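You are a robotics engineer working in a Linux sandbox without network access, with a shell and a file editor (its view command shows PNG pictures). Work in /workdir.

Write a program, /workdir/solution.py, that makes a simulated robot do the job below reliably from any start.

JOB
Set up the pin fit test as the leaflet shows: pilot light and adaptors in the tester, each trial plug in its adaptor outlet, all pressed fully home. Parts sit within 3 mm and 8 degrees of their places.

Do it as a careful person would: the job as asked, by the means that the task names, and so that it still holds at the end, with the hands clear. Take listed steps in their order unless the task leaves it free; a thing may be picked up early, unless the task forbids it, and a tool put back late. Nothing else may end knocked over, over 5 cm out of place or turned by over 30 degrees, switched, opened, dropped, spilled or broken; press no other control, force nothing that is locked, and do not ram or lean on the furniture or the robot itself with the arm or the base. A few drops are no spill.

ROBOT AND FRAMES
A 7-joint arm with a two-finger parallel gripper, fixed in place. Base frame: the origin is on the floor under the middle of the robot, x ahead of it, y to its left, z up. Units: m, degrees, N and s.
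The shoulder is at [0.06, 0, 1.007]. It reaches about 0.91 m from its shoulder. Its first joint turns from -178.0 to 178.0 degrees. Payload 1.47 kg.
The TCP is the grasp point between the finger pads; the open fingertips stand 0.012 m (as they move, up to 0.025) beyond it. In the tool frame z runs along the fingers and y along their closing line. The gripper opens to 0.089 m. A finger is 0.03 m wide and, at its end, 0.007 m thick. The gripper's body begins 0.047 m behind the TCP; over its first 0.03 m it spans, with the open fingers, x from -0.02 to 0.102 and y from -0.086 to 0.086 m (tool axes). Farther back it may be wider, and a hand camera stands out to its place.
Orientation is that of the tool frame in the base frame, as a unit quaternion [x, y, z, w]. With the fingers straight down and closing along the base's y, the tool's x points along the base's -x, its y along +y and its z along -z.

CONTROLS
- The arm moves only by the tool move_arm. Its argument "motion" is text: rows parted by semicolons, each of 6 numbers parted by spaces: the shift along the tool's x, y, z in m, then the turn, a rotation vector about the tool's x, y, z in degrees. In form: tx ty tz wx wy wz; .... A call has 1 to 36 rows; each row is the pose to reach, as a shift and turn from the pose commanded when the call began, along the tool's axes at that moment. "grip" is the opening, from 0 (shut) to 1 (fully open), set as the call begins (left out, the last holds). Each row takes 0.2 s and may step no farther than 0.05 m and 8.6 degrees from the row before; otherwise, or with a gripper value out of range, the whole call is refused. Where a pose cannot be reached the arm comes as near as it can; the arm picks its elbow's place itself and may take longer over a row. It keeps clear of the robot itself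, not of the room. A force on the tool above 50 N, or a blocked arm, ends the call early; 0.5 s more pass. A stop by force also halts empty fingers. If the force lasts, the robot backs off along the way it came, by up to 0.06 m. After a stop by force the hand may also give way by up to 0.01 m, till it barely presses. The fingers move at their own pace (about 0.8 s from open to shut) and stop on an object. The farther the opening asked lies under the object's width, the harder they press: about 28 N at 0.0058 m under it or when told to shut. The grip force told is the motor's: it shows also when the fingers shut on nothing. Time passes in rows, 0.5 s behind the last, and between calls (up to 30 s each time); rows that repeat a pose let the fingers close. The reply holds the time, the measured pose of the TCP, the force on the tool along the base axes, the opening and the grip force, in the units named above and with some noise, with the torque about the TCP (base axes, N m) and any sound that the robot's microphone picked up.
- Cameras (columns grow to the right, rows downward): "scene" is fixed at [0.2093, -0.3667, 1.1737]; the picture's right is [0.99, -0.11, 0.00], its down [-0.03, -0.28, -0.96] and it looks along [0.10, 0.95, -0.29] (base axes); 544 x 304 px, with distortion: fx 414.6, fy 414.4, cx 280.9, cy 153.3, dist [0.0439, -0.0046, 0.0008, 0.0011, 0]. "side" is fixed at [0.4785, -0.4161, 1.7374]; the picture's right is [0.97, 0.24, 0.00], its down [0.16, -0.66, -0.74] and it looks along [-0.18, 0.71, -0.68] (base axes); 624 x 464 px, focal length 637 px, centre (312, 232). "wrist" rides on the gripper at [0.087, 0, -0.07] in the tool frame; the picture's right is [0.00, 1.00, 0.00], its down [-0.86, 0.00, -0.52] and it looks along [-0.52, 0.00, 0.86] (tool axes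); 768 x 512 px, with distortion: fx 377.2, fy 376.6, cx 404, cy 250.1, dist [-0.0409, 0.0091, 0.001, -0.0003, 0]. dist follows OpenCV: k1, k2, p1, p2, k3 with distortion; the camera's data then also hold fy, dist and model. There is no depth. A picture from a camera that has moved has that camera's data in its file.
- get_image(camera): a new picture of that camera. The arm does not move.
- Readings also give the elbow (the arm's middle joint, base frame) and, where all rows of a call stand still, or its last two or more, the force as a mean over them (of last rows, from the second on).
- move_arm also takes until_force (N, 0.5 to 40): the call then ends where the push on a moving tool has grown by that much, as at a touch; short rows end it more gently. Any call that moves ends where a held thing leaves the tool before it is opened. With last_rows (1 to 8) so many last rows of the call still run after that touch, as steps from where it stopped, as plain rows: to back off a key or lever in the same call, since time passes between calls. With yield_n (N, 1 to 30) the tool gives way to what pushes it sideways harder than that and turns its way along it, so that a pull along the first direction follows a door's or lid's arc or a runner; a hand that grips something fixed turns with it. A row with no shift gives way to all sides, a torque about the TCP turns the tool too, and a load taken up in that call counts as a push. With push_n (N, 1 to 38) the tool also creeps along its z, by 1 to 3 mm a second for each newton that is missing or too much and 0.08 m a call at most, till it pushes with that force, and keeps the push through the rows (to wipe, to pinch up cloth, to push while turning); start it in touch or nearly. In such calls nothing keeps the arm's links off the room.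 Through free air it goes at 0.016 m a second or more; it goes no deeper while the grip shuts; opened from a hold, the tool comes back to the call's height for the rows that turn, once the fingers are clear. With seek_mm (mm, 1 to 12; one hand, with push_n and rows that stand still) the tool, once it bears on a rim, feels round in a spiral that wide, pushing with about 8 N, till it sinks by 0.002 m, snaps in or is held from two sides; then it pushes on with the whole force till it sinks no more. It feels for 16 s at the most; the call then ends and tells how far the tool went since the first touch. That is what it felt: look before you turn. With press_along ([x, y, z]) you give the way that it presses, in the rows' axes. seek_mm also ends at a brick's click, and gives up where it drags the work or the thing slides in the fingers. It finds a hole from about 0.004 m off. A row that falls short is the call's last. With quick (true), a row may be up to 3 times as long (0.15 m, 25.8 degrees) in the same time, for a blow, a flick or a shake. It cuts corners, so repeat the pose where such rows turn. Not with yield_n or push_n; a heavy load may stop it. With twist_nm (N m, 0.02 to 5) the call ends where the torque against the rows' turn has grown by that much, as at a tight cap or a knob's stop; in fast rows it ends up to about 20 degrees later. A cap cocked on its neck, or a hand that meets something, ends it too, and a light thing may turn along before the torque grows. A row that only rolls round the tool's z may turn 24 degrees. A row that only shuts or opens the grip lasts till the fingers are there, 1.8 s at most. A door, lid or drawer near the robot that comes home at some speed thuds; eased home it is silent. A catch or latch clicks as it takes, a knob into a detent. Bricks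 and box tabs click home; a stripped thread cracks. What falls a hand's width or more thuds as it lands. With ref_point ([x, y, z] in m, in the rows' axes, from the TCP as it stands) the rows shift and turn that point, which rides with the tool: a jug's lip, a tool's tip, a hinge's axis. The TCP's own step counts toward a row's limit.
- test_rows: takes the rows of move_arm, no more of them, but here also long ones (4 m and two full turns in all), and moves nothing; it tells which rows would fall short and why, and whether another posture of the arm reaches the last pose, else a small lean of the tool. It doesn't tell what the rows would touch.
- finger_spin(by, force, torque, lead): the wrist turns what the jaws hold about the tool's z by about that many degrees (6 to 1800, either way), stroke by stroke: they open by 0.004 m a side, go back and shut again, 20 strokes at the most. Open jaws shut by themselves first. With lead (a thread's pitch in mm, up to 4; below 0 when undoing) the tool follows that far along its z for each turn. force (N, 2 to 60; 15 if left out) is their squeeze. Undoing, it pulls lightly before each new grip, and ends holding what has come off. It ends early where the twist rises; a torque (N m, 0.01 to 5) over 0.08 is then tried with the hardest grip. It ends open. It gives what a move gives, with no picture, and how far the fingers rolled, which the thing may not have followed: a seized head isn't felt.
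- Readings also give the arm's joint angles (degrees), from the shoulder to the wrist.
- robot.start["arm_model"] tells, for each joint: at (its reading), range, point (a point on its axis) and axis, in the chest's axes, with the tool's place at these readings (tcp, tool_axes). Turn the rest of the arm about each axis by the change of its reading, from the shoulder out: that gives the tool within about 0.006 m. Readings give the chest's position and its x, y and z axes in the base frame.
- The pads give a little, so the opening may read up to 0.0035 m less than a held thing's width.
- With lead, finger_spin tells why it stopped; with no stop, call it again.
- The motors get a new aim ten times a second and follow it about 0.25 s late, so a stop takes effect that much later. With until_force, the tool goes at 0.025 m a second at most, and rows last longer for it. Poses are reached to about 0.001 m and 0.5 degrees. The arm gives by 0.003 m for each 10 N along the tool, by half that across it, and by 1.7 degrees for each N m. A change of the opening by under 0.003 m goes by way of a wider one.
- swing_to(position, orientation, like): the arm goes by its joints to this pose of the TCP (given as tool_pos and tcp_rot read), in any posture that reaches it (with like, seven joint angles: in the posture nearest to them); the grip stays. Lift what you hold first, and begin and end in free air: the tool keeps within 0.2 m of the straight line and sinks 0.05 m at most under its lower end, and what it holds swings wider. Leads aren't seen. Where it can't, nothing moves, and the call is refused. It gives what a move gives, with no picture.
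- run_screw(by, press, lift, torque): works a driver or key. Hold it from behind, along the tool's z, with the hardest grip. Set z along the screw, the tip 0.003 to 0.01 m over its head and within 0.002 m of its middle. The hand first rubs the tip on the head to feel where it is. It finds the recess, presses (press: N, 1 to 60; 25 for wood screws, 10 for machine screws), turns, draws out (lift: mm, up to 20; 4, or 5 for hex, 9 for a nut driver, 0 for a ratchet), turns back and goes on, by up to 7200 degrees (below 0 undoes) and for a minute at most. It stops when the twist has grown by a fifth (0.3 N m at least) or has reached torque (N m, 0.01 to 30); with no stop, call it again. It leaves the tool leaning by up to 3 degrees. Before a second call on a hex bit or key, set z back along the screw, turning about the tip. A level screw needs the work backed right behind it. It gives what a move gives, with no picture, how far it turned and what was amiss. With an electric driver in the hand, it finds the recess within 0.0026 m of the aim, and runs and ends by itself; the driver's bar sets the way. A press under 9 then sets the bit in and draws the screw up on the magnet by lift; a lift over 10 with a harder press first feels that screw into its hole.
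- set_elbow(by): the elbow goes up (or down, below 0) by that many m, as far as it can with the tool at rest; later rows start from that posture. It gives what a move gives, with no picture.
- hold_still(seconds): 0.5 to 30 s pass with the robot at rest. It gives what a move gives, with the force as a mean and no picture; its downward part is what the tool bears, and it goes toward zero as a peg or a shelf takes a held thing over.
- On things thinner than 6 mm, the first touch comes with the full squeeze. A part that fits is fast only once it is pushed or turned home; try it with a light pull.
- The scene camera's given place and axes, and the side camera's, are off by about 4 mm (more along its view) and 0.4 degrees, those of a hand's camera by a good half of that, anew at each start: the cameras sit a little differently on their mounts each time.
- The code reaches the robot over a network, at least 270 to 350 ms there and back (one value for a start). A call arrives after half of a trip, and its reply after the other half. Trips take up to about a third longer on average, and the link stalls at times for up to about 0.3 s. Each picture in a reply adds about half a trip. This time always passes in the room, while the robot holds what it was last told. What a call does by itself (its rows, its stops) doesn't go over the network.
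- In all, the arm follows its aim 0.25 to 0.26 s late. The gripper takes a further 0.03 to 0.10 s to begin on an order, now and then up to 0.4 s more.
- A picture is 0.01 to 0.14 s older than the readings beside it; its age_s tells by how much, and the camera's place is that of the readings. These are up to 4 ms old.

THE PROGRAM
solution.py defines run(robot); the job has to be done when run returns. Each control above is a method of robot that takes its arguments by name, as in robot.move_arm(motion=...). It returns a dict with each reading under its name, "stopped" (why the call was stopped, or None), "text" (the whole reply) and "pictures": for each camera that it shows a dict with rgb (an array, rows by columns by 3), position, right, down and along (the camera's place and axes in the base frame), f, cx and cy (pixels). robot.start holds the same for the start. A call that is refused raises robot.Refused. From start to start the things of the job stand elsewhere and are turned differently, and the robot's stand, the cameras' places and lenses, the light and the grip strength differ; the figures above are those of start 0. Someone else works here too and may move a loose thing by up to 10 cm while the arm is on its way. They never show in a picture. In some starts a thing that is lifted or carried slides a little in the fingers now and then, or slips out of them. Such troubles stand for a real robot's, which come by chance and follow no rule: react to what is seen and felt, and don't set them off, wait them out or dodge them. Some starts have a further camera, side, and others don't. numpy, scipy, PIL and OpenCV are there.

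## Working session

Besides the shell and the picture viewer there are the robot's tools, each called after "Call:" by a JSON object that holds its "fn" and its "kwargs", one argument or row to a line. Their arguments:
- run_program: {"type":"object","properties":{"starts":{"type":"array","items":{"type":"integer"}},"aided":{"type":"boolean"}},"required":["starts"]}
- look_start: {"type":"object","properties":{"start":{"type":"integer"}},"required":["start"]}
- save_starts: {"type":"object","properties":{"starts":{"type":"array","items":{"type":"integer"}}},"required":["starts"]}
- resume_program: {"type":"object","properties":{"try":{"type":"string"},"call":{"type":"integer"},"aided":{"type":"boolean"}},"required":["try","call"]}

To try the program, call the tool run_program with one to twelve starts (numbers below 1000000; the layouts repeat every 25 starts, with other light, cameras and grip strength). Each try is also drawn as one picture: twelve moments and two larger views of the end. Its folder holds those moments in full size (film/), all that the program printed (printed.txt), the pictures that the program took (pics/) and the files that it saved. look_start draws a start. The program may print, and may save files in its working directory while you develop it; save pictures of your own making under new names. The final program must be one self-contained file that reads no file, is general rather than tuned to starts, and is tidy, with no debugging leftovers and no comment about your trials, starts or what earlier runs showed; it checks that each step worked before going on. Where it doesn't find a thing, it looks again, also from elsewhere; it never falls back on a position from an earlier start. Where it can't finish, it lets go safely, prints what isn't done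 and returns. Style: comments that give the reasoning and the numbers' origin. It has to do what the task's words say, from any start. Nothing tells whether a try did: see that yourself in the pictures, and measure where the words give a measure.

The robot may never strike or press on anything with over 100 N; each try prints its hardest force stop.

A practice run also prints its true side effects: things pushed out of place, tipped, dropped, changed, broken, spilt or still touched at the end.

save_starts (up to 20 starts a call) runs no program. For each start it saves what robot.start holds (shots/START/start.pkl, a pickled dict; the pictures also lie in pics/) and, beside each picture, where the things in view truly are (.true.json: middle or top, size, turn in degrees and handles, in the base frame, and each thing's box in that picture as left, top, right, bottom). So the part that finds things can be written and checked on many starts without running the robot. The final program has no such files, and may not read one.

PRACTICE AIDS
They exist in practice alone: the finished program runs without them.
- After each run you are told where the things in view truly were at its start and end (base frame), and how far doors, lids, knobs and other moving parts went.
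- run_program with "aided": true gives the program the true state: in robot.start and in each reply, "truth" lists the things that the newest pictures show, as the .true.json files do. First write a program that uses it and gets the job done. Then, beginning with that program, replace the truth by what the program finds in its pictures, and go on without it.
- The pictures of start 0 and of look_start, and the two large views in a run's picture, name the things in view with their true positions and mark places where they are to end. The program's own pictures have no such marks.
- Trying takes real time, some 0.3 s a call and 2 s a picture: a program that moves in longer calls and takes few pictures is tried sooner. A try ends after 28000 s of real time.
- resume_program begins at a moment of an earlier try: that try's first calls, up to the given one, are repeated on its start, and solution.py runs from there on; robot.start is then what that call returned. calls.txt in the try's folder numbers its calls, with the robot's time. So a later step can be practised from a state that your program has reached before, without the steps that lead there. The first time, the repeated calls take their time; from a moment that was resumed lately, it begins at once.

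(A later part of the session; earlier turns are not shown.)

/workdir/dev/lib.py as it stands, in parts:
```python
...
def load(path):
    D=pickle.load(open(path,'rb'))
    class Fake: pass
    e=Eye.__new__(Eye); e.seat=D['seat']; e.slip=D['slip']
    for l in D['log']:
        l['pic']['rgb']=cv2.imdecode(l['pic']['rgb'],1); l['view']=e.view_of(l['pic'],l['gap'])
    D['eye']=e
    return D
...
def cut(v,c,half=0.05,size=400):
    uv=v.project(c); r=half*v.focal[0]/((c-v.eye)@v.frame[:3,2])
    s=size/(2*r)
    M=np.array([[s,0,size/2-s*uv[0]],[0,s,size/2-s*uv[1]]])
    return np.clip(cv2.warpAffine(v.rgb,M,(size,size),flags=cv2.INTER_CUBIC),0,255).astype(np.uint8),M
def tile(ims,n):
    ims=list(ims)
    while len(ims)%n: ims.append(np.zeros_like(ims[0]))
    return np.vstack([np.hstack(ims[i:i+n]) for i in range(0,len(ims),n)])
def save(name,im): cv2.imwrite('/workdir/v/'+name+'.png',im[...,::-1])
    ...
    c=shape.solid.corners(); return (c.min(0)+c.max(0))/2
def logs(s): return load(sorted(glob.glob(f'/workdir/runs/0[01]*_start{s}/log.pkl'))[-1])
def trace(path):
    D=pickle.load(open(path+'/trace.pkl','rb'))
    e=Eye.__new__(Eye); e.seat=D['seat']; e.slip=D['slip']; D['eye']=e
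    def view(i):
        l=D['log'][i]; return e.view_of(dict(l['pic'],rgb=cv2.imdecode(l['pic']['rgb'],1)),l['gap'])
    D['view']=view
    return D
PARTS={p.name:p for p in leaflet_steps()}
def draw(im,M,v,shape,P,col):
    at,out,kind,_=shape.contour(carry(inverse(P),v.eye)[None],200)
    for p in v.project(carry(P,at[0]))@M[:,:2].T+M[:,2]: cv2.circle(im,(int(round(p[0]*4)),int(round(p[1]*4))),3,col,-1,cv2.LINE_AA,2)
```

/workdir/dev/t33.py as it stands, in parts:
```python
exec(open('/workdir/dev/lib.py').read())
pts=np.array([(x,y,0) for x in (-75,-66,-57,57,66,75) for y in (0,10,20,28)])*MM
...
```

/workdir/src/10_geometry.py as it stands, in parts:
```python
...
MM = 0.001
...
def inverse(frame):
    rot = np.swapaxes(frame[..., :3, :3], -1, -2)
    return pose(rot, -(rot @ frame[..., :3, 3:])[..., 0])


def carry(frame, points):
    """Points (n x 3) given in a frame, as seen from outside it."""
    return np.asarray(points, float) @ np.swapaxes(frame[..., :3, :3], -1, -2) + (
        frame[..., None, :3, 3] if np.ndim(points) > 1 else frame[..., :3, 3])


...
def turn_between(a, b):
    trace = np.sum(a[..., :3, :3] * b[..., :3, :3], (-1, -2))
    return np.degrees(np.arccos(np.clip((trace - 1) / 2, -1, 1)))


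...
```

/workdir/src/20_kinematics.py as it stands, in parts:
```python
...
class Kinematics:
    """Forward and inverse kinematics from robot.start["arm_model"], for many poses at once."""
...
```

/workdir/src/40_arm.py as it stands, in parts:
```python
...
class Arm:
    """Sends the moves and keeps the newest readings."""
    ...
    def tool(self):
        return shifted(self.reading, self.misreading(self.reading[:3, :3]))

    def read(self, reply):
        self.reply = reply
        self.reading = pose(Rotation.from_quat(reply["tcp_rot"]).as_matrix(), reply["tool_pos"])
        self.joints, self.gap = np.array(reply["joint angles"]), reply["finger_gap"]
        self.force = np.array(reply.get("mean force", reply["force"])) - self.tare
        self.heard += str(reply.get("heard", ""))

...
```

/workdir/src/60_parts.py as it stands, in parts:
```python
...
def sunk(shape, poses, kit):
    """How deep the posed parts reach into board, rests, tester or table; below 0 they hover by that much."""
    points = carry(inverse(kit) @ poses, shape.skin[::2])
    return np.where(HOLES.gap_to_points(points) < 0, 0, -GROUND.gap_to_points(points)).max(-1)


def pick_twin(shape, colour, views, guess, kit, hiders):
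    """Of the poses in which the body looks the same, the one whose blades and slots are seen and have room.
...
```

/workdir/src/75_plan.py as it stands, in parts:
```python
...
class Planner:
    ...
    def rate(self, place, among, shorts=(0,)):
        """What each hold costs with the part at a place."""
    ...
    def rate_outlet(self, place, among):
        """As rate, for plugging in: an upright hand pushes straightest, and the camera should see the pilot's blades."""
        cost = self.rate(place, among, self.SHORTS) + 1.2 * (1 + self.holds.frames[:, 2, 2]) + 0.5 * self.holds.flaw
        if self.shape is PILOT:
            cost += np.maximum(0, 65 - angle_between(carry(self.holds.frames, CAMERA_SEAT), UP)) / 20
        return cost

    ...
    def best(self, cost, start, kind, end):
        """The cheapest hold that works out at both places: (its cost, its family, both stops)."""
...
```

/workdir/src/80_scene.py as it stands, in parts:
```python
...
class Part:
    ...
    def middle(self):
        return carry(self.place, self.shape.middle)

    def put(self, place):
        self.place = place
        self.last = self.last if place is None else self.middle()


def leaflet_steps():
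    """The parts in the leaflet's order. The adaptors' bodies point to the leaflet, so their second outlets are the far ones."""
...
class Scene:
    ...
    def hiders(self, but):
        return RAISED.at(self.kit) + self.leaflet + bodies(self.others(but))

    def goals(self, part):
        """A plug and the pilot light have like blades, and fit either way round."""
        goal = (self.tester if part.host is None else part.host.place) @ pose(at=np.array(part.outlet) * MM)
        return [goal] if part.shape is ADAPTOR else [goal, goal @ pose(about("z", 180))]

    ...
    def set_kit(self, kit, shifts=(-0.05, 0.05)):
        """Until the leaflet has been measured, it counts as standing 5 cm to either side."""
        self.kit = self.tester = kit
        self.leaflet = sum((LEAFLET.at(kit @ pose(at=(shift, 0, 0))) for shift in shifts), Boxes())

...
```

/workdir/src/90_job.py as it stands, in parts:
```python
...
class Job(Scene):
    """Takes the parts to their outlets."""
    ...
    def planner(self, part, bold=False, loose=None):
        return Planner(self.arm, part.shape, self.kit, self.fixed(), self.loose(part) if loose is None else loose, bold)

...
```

```bash
cd /workdir; python dev/sum.py 016 18 19 23 22 | cut -c1-520
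```

```text
# 016_start18 
 =pilot@49; outlet 28 23 22 [-100 -113 -3]; gap 0.0 of 27.8 [ 0. -0.4 0.3]; the fingers did not get hold of the pilot light; low fit pilot light 0.12; looking round for the pilot light; hole 28 13 83 [-61 -80 -22]; in hand 0.4 0.35 [ 0.1 0. -0.7] [ 1. -4.7 -0.1]; in hand 0.42 0.42 [ 0.9 -0.1 1.4] [-1. 1.1 0.1]; ground 49 4 4 [-133 -2 -22]; outlet 28 68 23 [-106 -85 -22]; in hand 0.39 0.39 [-0.1 0. -0.2] [-0.4 0.5 -0.9]; touch [-0.1 0. -0.2] [-1.2 -1.2 3. ]; ok
 =white@502; outlet 36 19 15 [-286 -97 -20]; touch [-0.3 0.2 0.1] [ 0.1 -0.2 3.2]; borne [ 0.2 1. -0.2] [-0.1 -0. 7.5]; sought [-0.3 -2.7 -0.7] [ 0. -0.2 7.9]; the white adaptor did not go in; touch [-0. 0.7 0.3] [-0.8 -1.4 5.4]; borne [-0.1 0.5 -0. ] [-0.7 -0. 7. ]; sought [-4. 3. -0.1] [-0.2 -0.2 8. ]; the white adaptor did not go in; touch [0.1 0.5 0.1] [-1.1 -1. 5.3]; borne [-0. 1.2 -0.1] [ 0. -1.2 7.9]; sought [-3.3 -1.4 -0.4] [-0.4 -0.2 8. ]; the white adaptor did not go in; touch [-0.1 0.9 0.4] [0. 0.2 4.2];
 =black@1002; outlet 66 2 0 [191 -35 -5]; in hand 0.5 0.22 [ 1.4 -0. 4.1] [ 0. 0.1 -0. ]; ok
 =blue@1137; ground 58 0 0 [-170 -58 -28]; outlet 27 14 75 [ 74 -99 -28]; ok
 =green@1368; outlet 27 21 68 [255 -35 -28]; ok
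 =yellow@1518; the red plug may have been moved; ground 27 8 8 [ -40 -146 -28]; inward 36.0 0.02; outlet 27 75 15 [ -74 -115 -28]; tester 81 [ 0.  -0.9  0.5] -0.4; ok
 =red@1767; outlet 27 14 53 [ 53 -163 -32]; inward 53.0 0.02; in hand 0.76 0.66 [4.5 0. 3.9] [0. 8.4 0. ]; touch [-0.1 0.1 0.9] [-0.3 -1.4 5. ]; borne [-0.1 0.2 0.8] [-0.2 -0.7 7.1]; sought [ 1.5 -2.7 0.6] [-0.1 -0.4 7.7]; the red plug did not go in; touch [-0. -0.1 0.8] [-1.2 -0.3 5.5]; borne [0.3 0.2 0.8] [-0.6 -0.1 7.5]; sought [-3.2 0.9 0.8] [-0. -0.5 7.7]; the red plug did not go in; touch [-0.1 -0. 0.7] [-0.3 -1.2 3.7]; borne [-0.1 0.1 0.6] [-0.3 -0.4 7.7]; sought [ 1.4 -3.3 0.5] [ 0.2 -0.2 7.7]; the red plug
# 016_start19 low fit pilot light 0.31
 =pilot@70; outlet 28 28 30 [-108 -120 -4]; gap 0.1 of 27.8 [ 0.1 0.2 -0.2]; the fingers did not get hold of the pilot light; low fit pilot light 0.19; looking round for the pilot light; ground 49 17 17 [-123 -140 -22]; inward 30.0 0.02; ground 49 13 12 [-135 -0 -22]; in hand 0.45 0.44 [-0.3 -0. 0.2] [ 0. -17.9 -0. ]; ground 49 11 10 [-125 -29 -22]; in hand 0.46 0.46 [0.3 0. 0.1] [-0. -6.2 0. ]; ground 49 1 0 [ -90 -103 -22]; in hand 0.35 0.26 [ 1.4 -0.1 3.6] [ -0. -14.1 -0. ]; ground 49 2 1 [-138 -31 -22]; ground 
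 =white@1053; outlet 66 4 0 [-326 -114 -18]; ok
 =black@1202; outlet 66 6 0 [162 -8 -5]; touch [0.3 0.1 0.4] [-0.8 -0.5 3.5]; borne [0.4 0.1 0.4] [-0.1 -0.7 7.2]; sought [ 0. 1.7 -9.3] [-0.9 -0.2 6.5]; ok
 =blue@1355; ground 58 1 0 [-53 -76 -28]; outlet 27 15 75 [ -74 -115 -28]; tester 31 [-0.2  0.9 -0.4] -0.2; ok
 =green@1575; ground 27 1 0 [ 39 -93 -29]; in hand 0.57 0.51 [-0.2 0. -0. ] [-0. -7.3 0. ]; outlet 27 15 75 [ 77 -114 -28]; ok
 =yellow@1813; outlet 27 0 0 [266 -12 -11]; inward 56.0 0.02; ok
 =red@1962; outlet 27 0 0 [-178 -174 -11]; inward 64.0 0.045; in hand 0.58 0.35 [0.9 0. 2.9] [ 0.1 0.3 -0. ]; ok; final [0.32, 0.42, 0.53, 0.57, 0.65]
# 016_start22 
 =pilot@50; outlet 28 30 30 [-276 -128 -16]; inward 18.0 0; in hand 0.46 0.46 [ 0. -0.1 -0.1] [-3.5 0.6 -6. ]; ok
 =white@213; outlet 66 4 0 [-117 -162 -20]; inward 52.0 0.02; ok
 =black@346; outlet 66 15 15 [216 25 -5]; ok
 =blue@500; outlet 27 14 75 [ 93 -90 -28]; ok
 =green@639; outlet 16 0 0 [ 280 -160 -11]; inward 86.0 0.045; ok
 =yellow@774; outlet 16 23 68 [281 -34 -34]; ok
 =red@923; outlet 16 8 82 [-277 15 -34]; refused**; no way True; no free way for the arm; refused**; no way True; no free way for the arm; refused**; no way True; no free way for the arm; refused**; no way True; no free way for the arm; refused**; no way True; no free way for the arm; refused**; no way True; no free way for the arm; refused*; outlet 27 0 0 [ -0 -119 3]; ok; final [0.31, 0.47, 0.6, 0.59, 0.69]
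# 016_start23 
 =pilot@51; outlet 28 23 23 [-237 -133 -4]; inward 23.0 0.02; borne [-0.4 -0.6 -3.4] [-0.4 -0.2 7.6]; sought [ -1. 0.4 -11. ] [0.8 0.1 7.8]; ok
 =white@248; outlet 36 16 15 [-210 -62 -11]; ok
 =black@389; ground 27 19 8 [279 13 -23]; the black adaptor may have been moved; anew; ground 27 20 8 [279 13 -24]; inward 69.0 0.02; ground 27 7 7 [ -74 -100 -18]; low fit black adaptor 0.19; looking round for the black adaptor; ground 27 8 7 [ -75 -115 -18]; in hand 0.34 0.34 [-0.2 -0.1 0.9] [-0. 3.2 -0. ]; ground 27 8 8 [ -75 -101 -18]; ground 27 16 15 [ -75 -115 -18]; ground 27 8 8 [-74 -99 -18]; the red plug may have been moved; anew; ground 27 15 15 [-74 -99 -18]; the red plug may have been moved; anew; groun
 =blue@1325; outlet 27 8 8 [ -32 -176 -11]; inward 39.0 0.02; ok
 =yellow@1470; ground 27 1 0 [ 91 -91 -28]; outlet 27 82 8 [ 75 -115 -28]; ok; final [0.28, 0.37, 0.59]
 =black@1725; low fit black adaptor 0.0; looking round for the black adaptor; ground 27 8 8 [ -76 -115 -18]; hole 66 38 53 [ 75 -115 -18]; low fit black adaptor 0.09; looking round for the black adaptor; outlet 66 2 0 [190 -3 -5]; in hand 0.42 0.4 [ 0.6 -0. 0.2] [-0. 2.7 0. ]; touch [ 0.3 -0.2 -0.1] [ 0.1 -0.2 5.2]; borne [ 0.3 -0. -0.1] [ 0.1 -0.8 7.1]; sought [ 0.1 1.6 -9.4] [-0.6 0. 6.5]; press touch [ 0.8 -0.1 7.3] [ 0.2 -0.9 3.7]; ok
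 =green@2194; outlet 16 0 0 [ 232 -178 -11]; inward 72.0 0.045; ok
 =red@2341; ground 58 0 0 [ -7 -79 -28]; in hand 0.64 0.64 [ 0.5 -0. 1.8] [ 0. 2.1 -0. ]; outlet 27 67 23 [ -75 -115 -28]; ok; final [0.3, 0.46, 0.58, 0.57, 0.66]
```

```bash
cd /workdir; grep -v presence runs/016_start18/notes.txt | awk '/== white/,/== black/' | cut -c1-160; echo ......; grep -v presence runs/016_start18/notes.txt | awk '/== red/,0' | cut -c1-160
```

```text
== white adaptor 502.6
  plan white outlet 36 19.0 15.0 [-286.  -97.  -20.]
   pick at [-0.3 -0.3  0.2] [0.7 0.1 0.4]
   gap 35.9 of 35.9 [-0.1 -0.2 -0. ]
   tester 98 [0.  0.2 0.1] 0.0
   in hand 0.64 0.64 [-0.3  0.   0. ] [0.  0.3 0. ]
   touch [-0.3  0.2  0.1] [ 0.1 -0.2  3.2]
   borne [ 0.2  1.  -0.2] [-0.1 -0.   7.5]
   sought [-0.3 -2.7 -0.7] [ 0.  -0.2  7.9]
the white adaptor did not go in
   tester 99 [-0.3  0.1  0.1] 0.0
   in hand 0.64 0.64 [ 0. -0.  0.] [0.  0.2 0. ]
   touch [-0.   0.7  0.3] [-0.8 -1.4  5.4]
   borne [-0.1  0.5 -0. ] [-0.7 -0.   7. ]
   sought [-4.   3.  -0.1] [-0.2 -0.2  8. ]
the white adaptor did not go in
   tester 99 [-0.1  0.  -0. ] -0.0
   in hand 0.64 0.64 [ 0.  0. -0.] [0.  0.1 0. ]
   touch [0.1 0.5 0.1] [-1.1 -1.   5.3]
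   borne [-0.   1.2 -0.1] [ 0.  -1.2  7.9]
   sought [-3.3 -1.4 -0.4] [-0.4 -0.2  8. ]
the white adaptor did not go in
   in hand 0.6 0.6 [ 0.1 -0.  -0.1] [-0.  0.  0.]
   touch [-0.1  0.9  0.4] [0.  0.2 4.2]
   borne [-0.1  1.3  0.3] [-0.  -0.9  8.3]
   sought [-3.5  0.2 -0. ] [ 0.2 -0.2  7.8]
the white adaptor did not go in
   in hand 0.65 0.64 [0.2 0.  0.1] [-0.  1.  0.]
   touch [ 0.1  0.  -5.2] [-0.  -0.9 -1.3]
   in [  0.5  -1.1 -14.6] [-0.6 -0.8  3.7]
the red plug may have been moved
  plan white outlet 66 1.0 0.0 [   1. -104.   -4.]
   pick at [0.2 0.1 0.1] [-0.2  0.6  0.3]
   gap 65.9 of 65.8 [0.2 0.2 0. ]
   tester 68 [-0.7  0.1  0.6] -0.0
   in hand 0.52 0.5 [ 0.5 -0.1  3. ] [-0.   0.8 -0. ]
   touch [-1.   1.1 -2.1] [-0.6 -0.4  4.7]
   in [-0.9  1.5 -9.3] [-0.5 -0.5 11. ]
   press touch [0.4 0.1 5.6] [-1.4 -2.   8.2]
   pressed [ 0.  -0.9  0.9] [-0.6 -1.6 29.3] snap
   seated [-0.   0.2  0. ] [ 0.  -0.   0.1]
== black adaptor 1002.6
......
== red plug 1767.5
  plan red outlet 27 14.0 53.0 [  53. -163.  -32.]
   pick at [ 0.3 -0.2  0.3] [-0.6  0.4 -1.2]
   gap 27.6 of 27.3 [-0.2  0.  -0. ]
   inward 53.0 0.02
   tester 52 [ 0.  -0.6 -1. ] -0.4
   in hand 0.76 0.66 [4.5 0.  3.9] [0.  8.4 0. ]
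   in hand 0.74 0.74 [-0.   0.   0.2] [ 0. -0.  0.]
   touch [-0.1  0.1  0.9] [-0.3 -1.4  5. ]
   borne [-0.1  0.2  0.8] [-0.2 -0.7  7.1]
   sought [ 1.5 -2.7  0.6] [-0.1 -0.4  7.7]
the red plug did not go in
   in hand 0.78 0.78 [-0.1  0.   0.2] [0.  0.1 0. ]
   touch [-0.  -0.1  0.8] [-1.2 -0.3  5.5]
   borne [0.3 0.2 0.8] [-0.6 -0.1  7.5]
   sought [-3.2  0.9  0.8] [-0.  -0.5  7.7]
the red plug did not go in
   in hand 0.7 0.7 [-0.1  0.   0.1] [ 0.  -0.2  0. ]
   touch [-0.1 -0.   0.7] [-0.3 -1.2  3.7]
   borne [-0.1  0.1  0.6] [-0.3 -0.4  7.7]
   sought [ 1.4 -3.3  0.5] [ 0.2 -0.2  7.7]
the red plug did not go in
   in hand 0.74 0.74 [-0.1  0.   0. ] [ 0.  -0.1  0. ]
   touch [ 0.  -0.   0.6] [-0.6 -1.2  3.4]
   borne [0.  0.2 0.5] [-0.2 -1.   7.7]
   sought [-1.8 -3.   0.5] [ 0.2 -0.7  7.9]
the red plug did not go in
   refused
   refused
   refused
   no way True
no free way for the arm
   refused
   in hand 0.76 0.76 [ 0.  -0.   0.1] [-0.   0.1  0. ]
   touch [-0.3  0.1  2.1] [-1.2 -0.5  4.6]
   borne [-0.3  0.   2. ] [-0.7  0.4  7.6]
   sought [ 0.7 -3.9  2.2] [-0.5 -0.5  8.2]
the red plug did not go in
   in hand 0.74 0.74 [-0.   0.   0.6] [0.  0.4 0. ]
   touch [-0.3  0.3  1.8] [-0.8 -1.1  6.4]
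   borne [-0.3  0.3  1.7] [0.3 0.2 7.5]
   sought [-4.3  2.6  1.7] [ 0.3 -0.6  7.9]
the red plug did not go in
   refused
   refused
   refused
   no way True
no free way for the arm
   refused
   refused
   in hand 0.59 0.59 [1.1 0.  1.7] [0.  1.2 0. ]
   laid [ 0.5 -0.2  0.9] [-0.5 -0.4  3.9]
  plan red outlet 27 15.0 75.0 [  73. -110.  -28.]
   pick at [ 0.5 -0.4 -0.6] [-0.4  0.2 -1.1]
   gap 27.4 of 27.3 [-0.3  0.2  0. ]
   refused
   refused
   refused
   no way True
no free way for the arm
   refused
   refused
   refused
   no way True
no free way for the arm
   tester 42 [ 0.4 -0.4 -0.2] -0.3
   in hand 0.63 0.63 [-0.4  0.1 -0.1] [ 0.  -0.1  0. ]
   touch [-0.4 -0.7 -3.9] [-0.6 -0.5  3. ]
   in [ -0.6  -0.9 -11.4] [-2.2 -1.4 12.3]
   press touch [0.5 1.  5.1] [-0.4 -0.8  6.9]
   pressed [-1.  -0.8  0.4] [ 0.2 -0.3 28.8] snap
   tester 162 [ 0.3 -0.4  0.2] -0.4
   final [0.36, 0.48, 0.63, 0.63, 0.68]
```

```bash
cd /workdir; export OMP_NUM_THREADS=1 OPENBLAS_NUM_THREADS=1; cat > dev/t34.py <<'E'
exec(open('/workdir/dev/lib.py').read())
run,name=sys.argv[1],sys.argv[2]
sel=eval(sys.argv[3]) if len(sys.argv)>3 else range(8)
D=trace('/workdir/runs/'+run); L=D['log']; ims=[]
shape=PARTS[name].shape
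H=[i for i,l in enumerate(L) if l['tag']=='hand' and l['name']==name]
for n in sel:
    if n>=len(H): break
    i=H[n]; l=L[i]
    j=[j for j in range(i) if L[j]['tag']=='pic'][-1]
    v=D['view'](j); P=v.tool@inverse(l['after'])
    q=[L[k] for k in range(j) if L[k]['tag']=='call'][-1]
    print(n,i,L[j]['time'],(carry(inverse(D['kit']),P[:3,3])/MM).round(1),q['q'],((q['tool']-v.tool)[:3,3]/MM).round(1),turn_between(q['tool'],v.tool).round(2))
    im,M=cut(v,carry(P,shape.middle),0.05,380)
    raw=im.copy()
    draw(im,M,v,shape,P,(255,0,255))
    ims+=[raw,im]
save('a',tile(ims,4))
E
python dev/t34.py 016_start18 "white adaptor" "[0,3,4,5]"; cp v/a.png v/b.png; python dev/t34.py 016_start18 "red plug" "[0,1,4,5,7,8]"
```

```text
0 396 561.8 [-65.6 -17.9  64.5] [ 61.   23.    1.  102.1  -7.5  40.8  21.9] [-0.2  0.   0.2] 0.16
3 498 742.5 [-190.3  -19.9   57.2] [72.1 32.7  0.9 87.9 -9.7 47.  33.7] [-0.   0.3  0.2] 0.2
4 539 812.8 [   0.2 -119.3   57.2] [ 57.1   4.    0.4 129.4  -5.6  32.7  16.6] [-0.1  0.3  0.1] 0.22
5 620 915.6 [-66.5 -17.9  62.3] [ 58.8  37.    2.3  76.5  -1.7  66.5 -73.6] [ 0.  -0.2 -0.1] 0.16
0 1277 1818.5 [ 65.6 -10.5  98.7] [ 51.5  13.4   1.2 139.4  13.8 -25.5  -8.3] [-0.1 -0.   0. ] 0.16
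1 1282 1825.9 [-189.5  -19.5   57.3] [ 72.2  24.4   0.7 110.6 -77.4  19.7  97.2] [-0.2  0.1 -0.1] 0.3
4 1385 2012.9 [-159.6 -104.9   57.1] [ 72.3  10.8   2.2 128.4 -88.5  20.3 110.2] [-0.3 -0.  -0. ] 0.21
5 1428 2083.2 [ 215.8 -105.    57.5] [-29.2  10.8  50.  150.4 -32.1 -20.5   6.3] [-0.1  0.2 -0.1] 0.22
7 1499 2206.3 [ 64.5 -96.5  52.8] [ 53.3   2.5  -7.6 139.5 100.6  21.4  57.3] [-0.   0.1 -0.3] 0.12
8 1574 2294.2 [ 66.1 -16.1  95.2] [ 50.1  30.5   1.5 141.1   6.5 -66.5  -1.8] [-0.2 -0.  -0.1] 0.28
```

View /workdir/v/b.png

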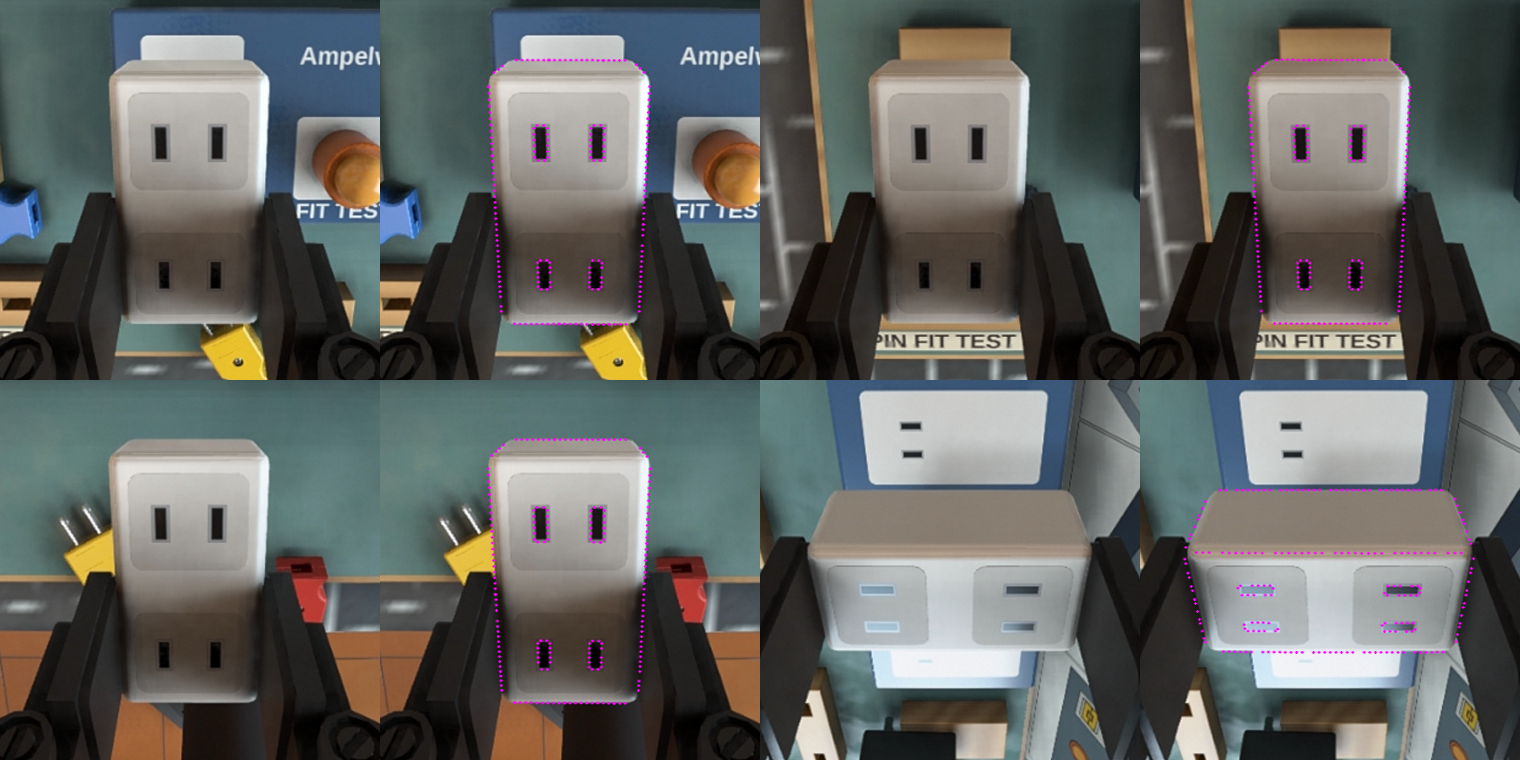

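View /workdir/v/a.png

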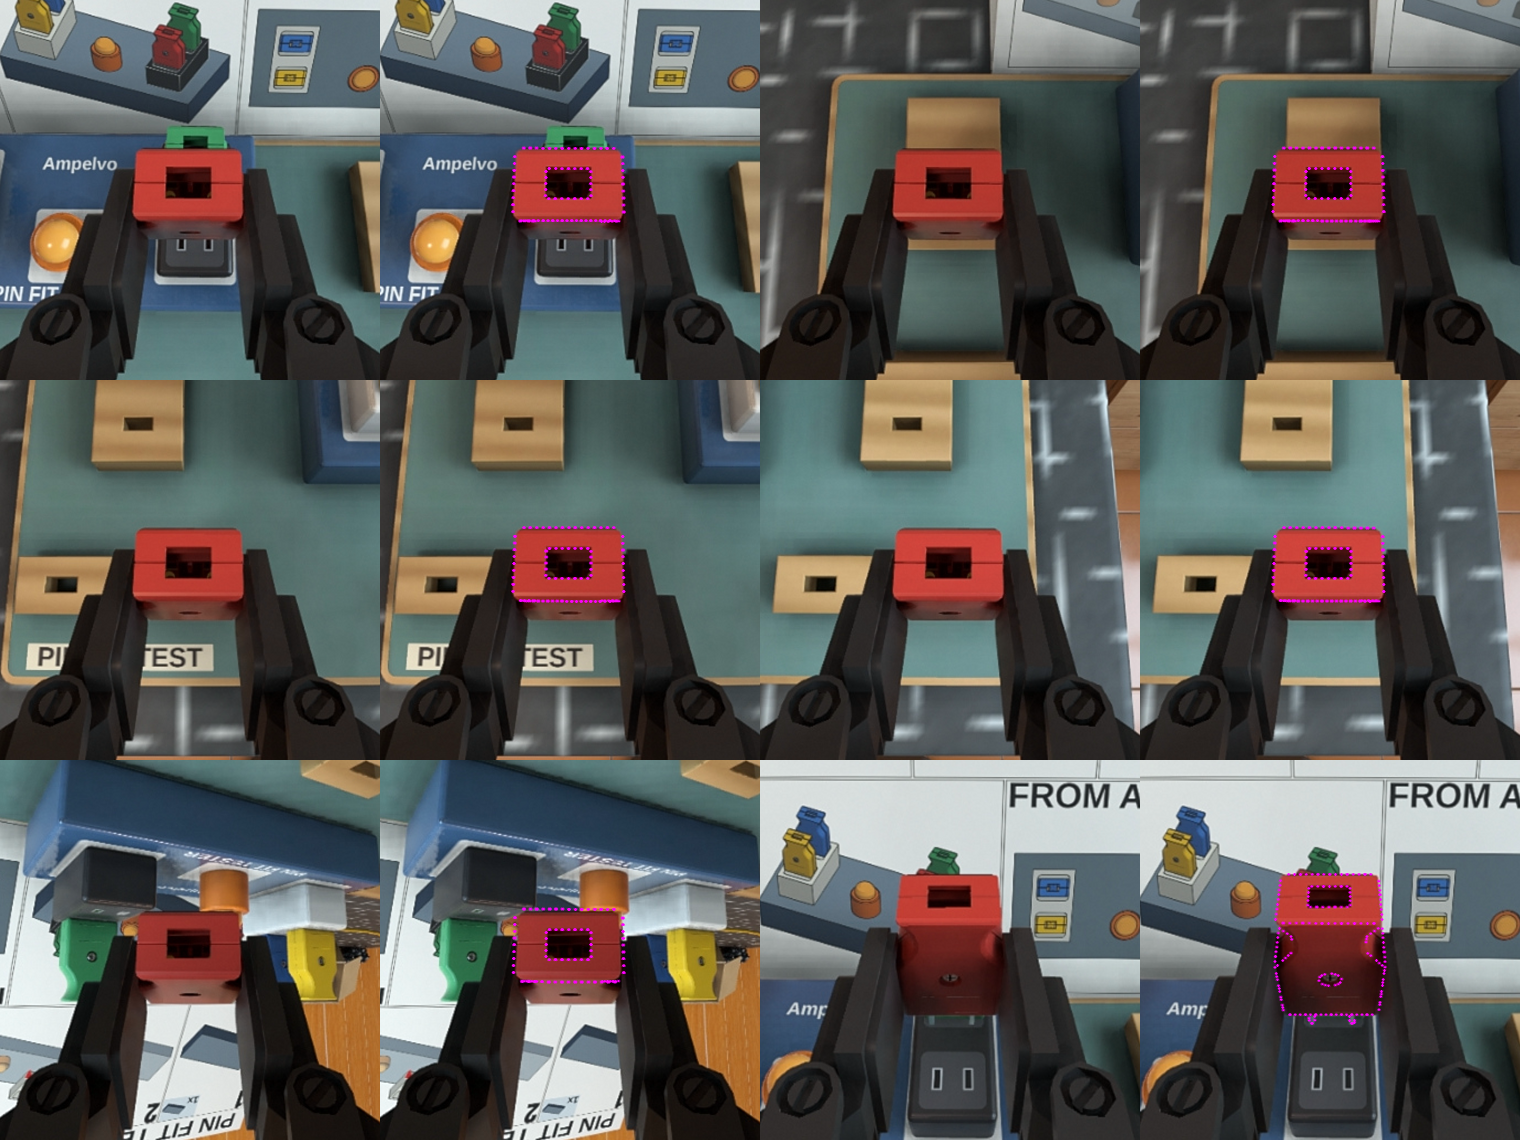

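```bash
cd /workdir; grep -v presence runs/016_start19/notes.txt | awk '/== pilot/,/== white/' | grep -v "pick at\|gap " | cut -c1-160; echo ......; grep -v presence runs/016_start23/notes.txt | awk '/== black/,/== blue/' | grep -v "pick at\|gap "| cut -c1-160 | head -90
```

```text
== pilot light 70.7
  plan orange outlet 28 28.0 30.0 [-108. -120.   -4.]
the fingers did not get hold of the pilot light
   low fit pilot light 0.19
looking round for the pilot light
  plan orange ground 49 17.0 17.0 [-123. -140.  -22.]
   inward 30.0 0.02
   in hand 0.44 0.44 [-0.  0.  0.] [ 0. -1. -0.]
   laid [ 0.   0.5 -0.1] [0.  0.1 2.7]
  plan orange ground 49 13.0 12.0 [-135.   -0.  -22.]
   in hand 0.45 0.44 [-0.3 -0.   0.2] [  0.  -17.9  -0. ]
   in hand 0.53 0.53 [0.1 0.1 0. ] [ 0.1  1.9 -0. ]
   laid [0.2 0.1 0.3] [0.2 0.  2.8]
  plan orange ground 49 11.0 10.0 [-125.  -29.  -22.]
   in hand 0.46 0.46 [0.3 0.  0.1] [-0.  -6.2  0. ]
   laid [-0.1  0.3  0.9] [-0.1  0.2  2.1]
  plan orange ground 49 1.0 0.0 [ -90. -103.  -22.]
   in hand 0.35 0.26 [ 1.4 -0.1  3.6] [ -0.  -14.1  -0. ]
   laid [ 0.2 -0.2  1.1] [0.3 0.  1.8]
  plan orange ground 49 2.0 1.0 [-138.  -31.  -22.]
   in hand 0.53 0.53 [0.1 0.1 0.1] [-0.  -1.2  0. ]
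   laid [0.5 0.2 0.5] [-0.2 -0.3  2.7]
  plan orange ground 49 1.0 0.0 [-108. -116.  -22.]
   in hand 0.47 0.47 [0.5 0.1 0.2] [ 0.  -1.9 -0. ]
   laid [0.3 0.5 0.1] [-0.8 -1.   3.8]
  plan orange ground 49 1.0 0.0 [-123.  -30.  -22.]
   in hand 0.48 0.46 [0.2 0.  0.5] [-0.  -5.2  0.1]
   laid [0.  0.9 1.3] [-0.3 -0.8  3.5]
  plan orange ground 49 1.0 1.0 [-122.    1.  -22.]
   in hand 0.49 0.49 [-0.2  0.1  0.1] [-0.   0.6  0.1]
   laid [ 0.  -0.   0.3] [ 0.5 -0.   1.9]
  plan orange outlet 28 61.0 30.0 [ -89. -116.  -22.]
   tester 149 [-0.4  0.  -0.1] 0.1
   in hand 0.47 0.47 [ 0.2 -0.   0. ] [1.  1.4 1.7]
   touch [-1.   0.1 -3.7] [-2.9 -0.7  1.8]
   in [-1.2  0.4 -9.5] [-0.9 -1.6  5.9]
   press touch [0.8 0.9 5.4] [-0.8 -0.4  8.1]
   pressed [ 0.1  0.5 -0.4] [-0.7  0.1 28.1] snap
== white adaptor 1053.6
......
== black adaptor 389.9
  plan black ground 27 19.0 8.0 [279.  13. -23.]
the black adaptor may have been moved
planning anew
  plan black ground 27 20.0 8.0 [279.  13. -24.]
   inward 69.0 0.02
   in hand 0.59 0.59 [-0.5 -0.1  0. ] [ 0.1  0.3 -0.2]
   laid [0.4 0.4 0.7] [-0.2 -0.1  3.7]
  plan black ground 27 7.0 7.0 [ -74. -100.  -18.]
   in hand 0.61 0.61 [-0.4 -0.1  0.1] [ 0.   0.3 -0.1]
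   laid [-0.2  0.6  0.6] [-0.6 -0.2  3.9]
   low fit black adaptor 0.19
looking round for the black adaptor
  plan black ground 27 8.0 7.0 [ -75. -115.  -18.]
   in hand 0.34 0.34 [-0.2 -0.1  0.9] [-0.   3.2 -0. ]
   laid [0.2 0.5 1.9] [-0.  -0.8  3.3]
  plan black ground 27 8.0 8.0 [ -75. -101.  -18.]
   in hand 0.65 0.65 [-0.5 -0.1  0.9] [-0.1 -0.6  0. ]
   laid [0.2 0.4 0.8] [ 0.2 -0.4  2.8]
  plan black ground 27 16.0 15.0 [ -75. -115.  -18.]
   in hand 0.66 0.66 [-0.5 -0.1  0.6] [ 0.  -0.6 -0.1]
   laid [-0.  -0.2  0.5] [0.3 0.1 3. ]
  plan black ground 27 8.0 8.0 [-74. -99. -18.]
the red plug may have been moved
planning anew
  plan black ground 27 15.0 15.0 [-74. -99. -18.]
the red plug may have been moved
planning anew
  plan black ground 27 8.0 8.0 [ -74. -100.  -18.]
the red plug may have been moved
planning anew
  plan black ground 27 8.0 8.0 [ -74. -100.  -18.]
   in hand 0.33 0.31 [ 0.1 -0.   1.3] [-0.1  0.8 -0. ]
   laid [ 0.6  0.6 -0.1] [-0.6 -0.8  3.8]
  plan black ground 27 8.0 7.0 [ -75. -115.  -19.]
   in hand 0.66 0.66 [-0.6 -0.1  0.5] [ 0.  -1.1 -0. ]
   laid [ 0.5 -0.2  0.2] [ 0.4 -0.6  2.5]
  plan black ground 27 8.0 8.0 [ -74. -100.  -18.]
   in hand 0.32 0.3 [ 0.1 -0.   1.3] [-0.1  0.7 -0. ]
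   laid [ 0.3  0.9 -0.1] [-0.5 -1.   3.8]
== blue plug 1325.1
== black adaptor 1725.5
   low fit black adaptor 0.0
looking round for the black adaptor
  plan black ground 27 8.0 8.0 [ -76. -115.  -18.]
   in hand 0.63 0.63 [-0.1 -0.   0.5] [ 0.   0.6 -0. ]
   laid [0.3 0.6 0.8] [-0.4 -0.3  4. ]
  plan black hole 66 38.0 53.0 [  75. -115.  -18.]
   in hand 0.6 0.6 [ 0.1 -0.1  0.8] [ 0.1  2.3 -0.1]
   touch [ 0.4  0.  -4.7] [ 0.6 -1.2  0.1]
   in [  0.1  -0.3 -15.7] [-0.2 -0.6  3.3]
   low fit black adaptor 0.09
looking round for the black adaptor
  plan black outlet 66 2.0 0.0 [190.  -3.  -5.]
   tester 96 [-0.4  0.3  0.3] 0.0
   in hand 0.42 0.4 [ 0.6 -0.   0.2] [-0.   2.7  0. ]
   touch [ 0.3 -0.2 -0.1] [ 0.1 -0.2  5.2]
   borne [ 0.3 -0.  -0.1] [ 0.1 -0.8  7.1]
   sought [ 0.1  1.6 -9.4] [-0.6  0.   6.5]
   in [ 0.2  1.4 -9.9] [-0.7 -0.  10.7]
   press touch [ 0.8 -0.1  7.3] [ 0.2 -0.9  3.7]
   pressed [-0.4 -1.5  0.5] [ 0.2  1.6 29.2] snap
   seated [-0.   0.1  0. ] [ 0.   0.  -0.2]
== green plug 2194.9
  plan green outlet 16 0.0 0.0 [ 232. -178.  -11.]
   inward 72.0 0.045
   tester 64 [-0.3  0.2 -0.4] 0.3
   in hand 0.49 0.49 [0.6 0.  0.3] [-0.   1.2  0. ]
   touch [-0.   0.2 -3.3] [-0.1  0.3  2.1]
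   in [  0.2   0.5 -11.1] [-0.4 -0.3 11.6]
   press touch [0.5 0.5 5.2] [-0.  -0.5  6.2]
   pressed [ 0.3 -0.7  0.3] [-0.6 -0.  28.6] snap
== red plug 2341.9
  plan red ground 58 0.0 0.0 [ -7. -79. -28.]
   in hand 0.64 0.64 [ 0.5 -0.   1.8] [ 0.   2.1 -0. ]
   laid [-0.2  0.2  1. ] [-0.3 -0.3  3.1]
  plan red outlet 27 67.0 23.0 [ -75. -115.  -28.]
   tester 77 [ 0.1  0.1 -0.4] 0.0
   in hand 0.54 0.54 [-0.3 -0.1 -0.1] [-0.   0.8  0. ]
   touch [ 0.2  0.6 -4. ] [ 0.2 -0.3  1.5]
   in [  0.    0.2 -11.4] [-0.2 -0.  11.1]
   press touch [0.8 0.6 5.2] [-0.1 -0.4  7.1]
   pressed [-0.2 -0.6  0.2] [ 0.4  0.6 28.6] snap
   tester 162 [-0.2  0.2 -0.5] -0.0
   final [0.3, 0.46, 0.58, 0.57, 0.66]
```

```bash
cd /workdir; export OMP_NUM_THREADS=1 OPENBLAS_NUM_THREADS=1; cat > dev/t35.py <<'E'
exec(open('/workdir/dev/lib.py').read())
import collections
for run in sorted(glob.glob('/workdir/runs/01[456]_start*')):
    if not os.path.exists(run+'/trace.pkl'): continue
    D=pickle.load(open(run+'/trace.pkl','rb')); L=D['log']
    R=[l for l in L if l['tag']=='refused']
    if R: print(run[-11:],len(R))
    seen=set()
    for l in R:
        if 'like' not in l['args']: print('  rows',l['why'][:150]); continue
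        key=(tuple(np.round(l['before'][1]/8)),tuple(np.round(np.array(l['args']['like'])/8)))
        if key in seen: continue
        seen.add(key)
        if len(seen)<7: print('  ',np.round(l['before'][1]).astype(int).tolist(),'->',np.round(l['args']['like']).astype(int).tolist(),l['why'][14:90])
E
python dev/t35.py
```

```text
014_start15 4
   [86, -4, -31, 148, 2, -8, -29] -> [103, 2, -34, 147, 70, -27, -73] it found no way there; nothing moved
   [82, -8, -31, 147, -16, -3, -14] -> [106, 1, -37, 147, 48, -24, -44] it found no way there; nothing moved
   [93, -10, -32, 141, 30, -6, -46] -> [107, -6, -38, 137, 83, -17, -82] it found no way there; nothing moved
   [40, -3, 0, 148, 21, 2, -59] -> [25, 3, 1, 152, -34, -24, -4] it found no way there; nothing moved
/014_start5 1
   [98, 28, -39, 115, 26, -3, 77] -> [109, 37, -42, 110, 98, -17, 1] it found no way there; nothing moved
/015_start8 1
   [34, 6, 4, 132, 19, 2, 58] -> [59, 5, 0, 151, 13, -44, -2] it found no way there; nothing moved
016_start17 1
   [37, -17, 2, 143, 34, 40, 113] -> [31, 1, 26, 144, 34, -7, 42] it found no way there; nothing moved
016_start18 15
   [68, 4, 7, 128, -89, 28, 110] -> [31, -3, 0, 154, -24, -17, 13] it found no way there; nothing moved
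   [48, -10, 5, 141, -57, 16, 62] -> [31, 4, 0, 154, -24, -24, 13] it found no way there; nothing moved
   [48, -17, 6, 141, -56, 23, 62] -> [31, -3, 0, 154, -24, -17, 13] it found no way there; nothing moved
   [47, -24, 7, 141, -55, 30, 61] -> [-29, 4, 50, 150, -32, -14, 6] it found no way there; nothing moved
   [87, 5, -14, 150, 51, -24, -26] -> [47, 1, 18, 152, 40, -20, 65] it found no way there; nothing moved
   [87, -1, -14, 150, 51, -17, -26] -> [7, 4, 50, 153, 29, -23, 157] it found no way there; nothing moved
016_start22 20
   [72, 61, 3, 24, 1, 102, 26] -> [15, 41, 0, 82, 65, 114, -135] it found no way there; nothing moved
   [72, 54, 3, 25, 1, 108, 26] -> [15, 41, 0, 82, 65, 114, -135] it found no way there; nothing moved
   [72, 45, 4, 28, 0, 114, 26] -> [15, 41, 0, 82, 65, 114, -135] it found no way there; nothing moved
   [72, 45, 4, 28, 0, 114, 26] -> [15, 48, 0, 82, 65, 107, -135] it found no way there; nothing moved
   [72, 45, 4, 28, 0, 114, 26] -> [43, 39, 2, 55, 33, 117, -55] it found no way there; nothing moved
   [72, 39, 4, 26, 0, 121, 26] -> [15, 41, 0, 82, 65, 114, -135] it found no way there; nothing moved
```

```bash
cd /workdir; export OMP_NUM_THREADS=1 OPENBLAS_NUM_THREADS=1; cat dev/t17.py | head -60; cat > dev/replay.py <<'E'
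exec(open('/workdir/dev/lib.py').read())
def job_at(D,i,homes=()):
    """A job with the parts as they were known at log index i."""
    L=D['log']
    arm=Arm.__new__(Arm); arm.kin=Kinematics(D['start']); arm.bias=np.zeros(6)
    c=[l for l in L[:i] if l['tag']=='call'][-1]; arm.joints=c['q']; arm.reading=c['tool']; arm.gap=c['gap']
    job=Job.__new__(Job); job.arm=arm; job.parts=leaflet_steps(); job.eye=D['eye']; job.set_kit(D['kit'],[0.015]); job.held=None
    P={p.name:p for p in job.parts}
    for l in L[:i+1]:
        if l['tag']=='fit' and l['ok']: P[l['name']].put(l['place']); P[l['name']].merit=l['score']
    for p in job.parts:
        if p.colour in homes: p.put(job.goals(p)[0]); p.home=True
    return job,P
def describe(job,shape,place):
    k=inverse(job.kit)@place
    return (carry(k,shape.middle)/MM).round().astype(int).tolist(), 'z',k[:3,2].round(2).tolist(),'y',k[:3,1].round(2).tolist()
E
cat > dev/t36.py <<'E'
exec(open('/workdir/dev/replay.py').read())
run,name,homes=sys.argv[1],sys.argv[2],sys.argv[3].split(',')
D=trace('/workdir/runs/'+run); L=D['log']
I=[i for i,l in enumerate(L) if l['tag']=='fit' and l['name']==name and l['ok']]
for i in I[1:int(sys.argv[4])]:
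    job,P=job_at(D,i,homes); part=P[name]; pl=job.planner(part); goals=job.goals(part); start=part.place
    t=time.time()
    anyhow=np.ones(len(pl.holds.flaw),bool)
    taking=pl.rate(start,anyhow)+pl.holds.flaw
    direct=[pl.best(taking+pl.rate_outlet(g,np.isfinite(taking)),start,'outlet',g)[0] for g in goals]
    raw=[(taking+pl.rate_outlet(g,np.isfinite(taking))).min() for g in goals]
    plan=pl.plan(start,goals)
    print(i,round(L[i]['score'],2),*describe(job,part.shape,start),'direct',np.round(direct,2),np.round(raw,2),'taking',taking.min().round(2))
    if plan and plan[2].kind!='outlet':
        place=plan[2].place
        tk=pl.rate(place,anyhow)+pl.holds.flaw
        print('      ->',plan[2].kind,*describe(job,part.shape,place),'onward',np.round([pl.best(tk+pl.rate_outlet(g,np.isfinite(tk)),place,'outlet',g)[0] for g in goals],2),round(time.time()-t,1))
E
python dev/t36.py 016_start23 "black adaptor" orange,white 9;  python dev/t36.py 016_start19 "pilot light" none 12
```

```text
exec(open('/workdir/dev/lib.py').read())
t0=time.time(); print([len(holds_of(s).flaw) for s in (PLUG,ADAPTOR,PILOT)],time.time()-t0)
def goal_of(col,K):
    x={'orange':0,'white':-1,'blue':-1,'yellow':-1}.get(col,1)*66; y=-18+(34 if col in('blue','green') else 0); z=0 if col in ('orange','white','black') else ADAPTOR_TOP
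    g=K@pose(at=np.array([x,y,z])*MM)
    return [g] if col in ('white','black') else [g,g@pose(about('z',180))]
class FA(Arm):
    def __init__(s,st): s.kin=Kinematics(st); s.joints=np.array(st['joint angles'])
for s in map(int,sys.argv[1].split(',')):
    D=logs(s); F=pickle.load(open(f'dev/fit{s}.pkl','rb')); K=D['kit']; arm=FA(D['start']); fixed=(GROUND+LEAFLET+PACKS+FENCE).at(K); done=[]
    for n,(col,shape) in NAMES.items():
        loose=Boxes()
        for m,(c2,s2) in NAMES.items():
            if m!=n and m not in done: loose=loose+s2.solid.at(F[m])
        for it in range(4):
            t0=time.time(); pl=Planner(arm,shape,K,fixed,loose).plan(F[n],goal_of(col,K),[]); bold=pl is None
            if bold: pl=Planner(arm,shape,K,fixed,loose,True).plan(F[n],goal_of(col,K),[])
            if pl is None: print(s,col,'NO PLAN',carry(inverse(K),F[n][:3,3])*1e3,angle_between(F[n][:3,2],UP)); break
            c,a,b=pl; w=a.width; kind=b.kind
            print(s,'%-6s'%col,'tilt %3.0f'%angle_between(F[n][:3,2],UP),kind,'BOLD'*bold+'w %.0f'%(w*1e3),'lean %.0f cam%+.1f spare %.1f -> lean %.0f cam%+.1f spare %.1f short %.0f'%(angle_between(a.tool[:3,2],-UP),a.tool[2,0],(a.opening-w)*500,angle_between(b.tool[:3,2],-UP),b.tool[2,0],(b.opening-w)*500,(b.tool-b.place@b.hold)[2,3]*1e3),'%.0fs'%(time.time()-t0),flush=True)
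            F[n]=b.place
            if kind=='outlet': break
        done.append(n); fixed=fixed+shape.body.at(goal_of(col,K)[0])
262 0.5 [279, 13, -23] z [0.65, 0.75, -0.15] y [-0.73, 0.67, 0.16] direct [inf] [inf] taking 0.0
      -> ground [-75, -100, -19] z [0.5, 0.87, 0.0] y [-0.87, 0.5, -0.0] onward [inf] 22.1
279 0.48 [279, 13, -24] z [0.64, 0.75, -0.16] y [-0.73, 0.66, 0.17] direct [inf] [inf] taking 0.0
      -> ground [-75, -100, -19] z [0.5, 0.87, 0.0] y [-0.87, 0.5, -0.0] onward [inf] 23.2
349 0.45 [-74, -100, -18] z [0.51, 0.86, -0.02] y [-0.86, 0.51, -0.0] direct [inf] [inf] taking 0.0
      -> ground [-75, -115, -19] z [-0.0, 1.0, 0.0] y [-1.0, 0.0, -0.0] onward [inf] 22.3
430 0.44 [-75, -115, -18] z [0.01, 1.0, -0.01] y [-1.0, 0.01, -0.01] direct [inf] [inf] taking 0.0
      -> ground [-75, -100, -19] z [0.5, 0.87, 0.0] y [-0.87, 0.5, -0.0] onward [inf] 19.4
495 0.44 [-75, -101, -18] z [0.51, 0.86, 0.0] y [-0.86, 0.51, -0.01] direct [inf] [inf] taking 0.0
      -> ground [-75, -115, -19] z [-0.0, 1.0, 0.0] y [-1.0, 0.0, -0.0] onward [inf] 21.0
558 0.41 [-75, -115, -18] z [0.0, 1.0, 0.0] y [-1.0, 0.0, -0.01] direct [inf] [inf] taking 0.0
      -> ground [-75, -100, -19] z [0.5, 0.87, 0.0] y [-0.87, 0.5, -0.0] onward [inf] 20.3
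621 0.45 [-74, -99, -18] z [0.49, 0.87, -0.02] y [-0.87, 0.49, -0.0] direct [inf] [inf] taking 0.0
      -> ground [-75, -115, -19] z [-0.0, 1.0, 0.0] y [-1.0, 0.0, -0.0] onward [inf] 22.4
645 0.44 [-74, -99, -18] z [0.5, 0.87, -0.03] y [-0.87, 0.5, -0.0] direct [inf] [inf] taking 0.0
      -> ground [-75, -115, -19] z [-0.0, 1.0, 0.0] y [-1.0, 0.0, -0.0] onward [inf] 23.5
68 0.48 [-108, -120, -4] z [-0.01, -0.02, 1.0] y [0.91, -0.4, 0.0] direct [1.8 1.8] [1.8 1.8] taking 0.16
122 0.46 [-123, -140, -22] z [1.0, 0.09, -0.0] y [0.04, -0.47, 0.88] direct [inf inf] [ inf 7.65] taking 1.55
      -> ground [-133, 0, -22] z [0.0, 1.0, 0.0] y [0.47, -0.0, 0.88] onward [inf inf] 7.7
191 0.45 [-135, 0, -22] z [0.02, 1.0, 0.03] y [0.67, -0.03, 0.74] direct [inf inf] [inf inf] taking 1.55
      -> ground [-133, -30, -22] z [0.0, 1.0, 0.0] y [0.67, -0.0, 0.74] onward [inf inf] 6.6
271 0.42 [-125, -29, -22] z [0.01, -1.0, -0.02] y [-0.21, -0.02, 0.98] direct [inf inf] [inf inf] taking 1.5
      -> ground [-90, -115, -22] z [1.0, -0.0, 0.0] y [-0.0, -0.21, 0.98] onward [ inf 5.07] 7.8
338 0.46 [-90, -103, -22] z [1.0, -0.01, -0.01] y [-0.01, -0.61, -0.79] direct [inf inf] [inf inf] taking 2.24
      -> ground [-133, -30, -23] z [0.0, 1.0, 0.0] y [0.61, 0.0, -0.79] onward [inf inf] 6.3
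406 0.45 [-138, -31, -22] z [-0.08, 1.0, -0.02] y [0.78, 0.05, -0.63] direct [inf inf] [inf inf] taking 1.5
      -> ground [-105, -115, -22] z [-0.5, 0.87, 0.0] y [0.67, 0.39, -0.63] onward [inf inf] 7.3
473 0.49 [-108, -116, -22] z [-0.49, 0.87, 0.01] y [0.8, 0.46, -0.39] direct [inf inf] [inf inf] taking 1.6
      -> ground [-133, -30, -23] z [0.0, 1.0, 0.0] y [0.92, -0.0, -0.39] onward [inf inf] 7.5
541 0.46 [-123, -30, -22] z [-0.02, 1.0, -0.01] y [0.39, -0.0, -0.92] direct [inf inf] [inf inf] taking 1.5
      -> ground [-133, 0, -23] z [0.0, 1.0, 0.0] y [0.39, 0.0, -0.92] onward [inf inf] 6.9
608 0.46 [-122, 1, -22] z [-0.01, 1.0, 0.0] y [0.16, -0.0, 0.99] direct [inf inf] [inf inf] taking 1.5
      -> ground [-90, -115, -22] z [1.0, -0.0, 0.0] y [-0.0, -0.16, 0.99] onward [ inf 4.63] 8.3
679 0.44 [-89, -116, -22] z [1.0, -0.01, 0.01] y [-0.01, -0.27, 0.96] direct [ inf 5.49] [ inf 5.49] taking 1.33
```

```bash
cd /workdir; export OMP_NUM_THREADS=1 OPENBLAS_NUM_THREADS=1; cat > dev/t37.py <<'E'
exec(open('/workdir/dev/replay.py').read())
run,name=sys.argv[1],sys.argv[2]
D=trace('/workdir/runs/'+run); L=D['log']; ims=[]
I=[i for i,l in enumerate(L) if l['tag']=='fit' and l['name']==name and l['ok']]
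for i in I[1:3]:
    job,P=job_at(D,i); part=P[name]
    pics=[j for j in range(i) if L[j]['tag']=='pic'][-2:]
    views=[D['view'](j) for j in pics]
    print(i,L[i]['score'],describe(job,part.shape,part.place),pick_twin(part.shape,part.colour,views,part.place,job.kit,job.hiders(part))[1],sunk(part.shape,part.place@part.shape.twins,job.kit)/MM)
    for v in views:
        im,M=cut(v,part.middle(),0.06,380); raw=im.copy(); draw(im,M,v,part.shape,part.place,(255,0,255)); ims+=[raw,im]
save('a',tile(ims,4))
E
python dev/t37.py 016_start18 "white adaptor"
```

```text
363 0.680558516347219 ([-286, -97, -20], 'z', [0.07, 0.01, 1.0], 'y', [-0.99, -0.14, 0.07]) 1.2673704366229401 [ 1.9163 -0.4206 -1.5124 -1.5116]
575 0.639367766760317 ([1, -104, -4], 'z', [-0.01, -0.0, 1.0], 'y', [0.0, -1.0, -0.0]) 0.2548203792614743 [-1.146  0.     0.     0.   ]
```

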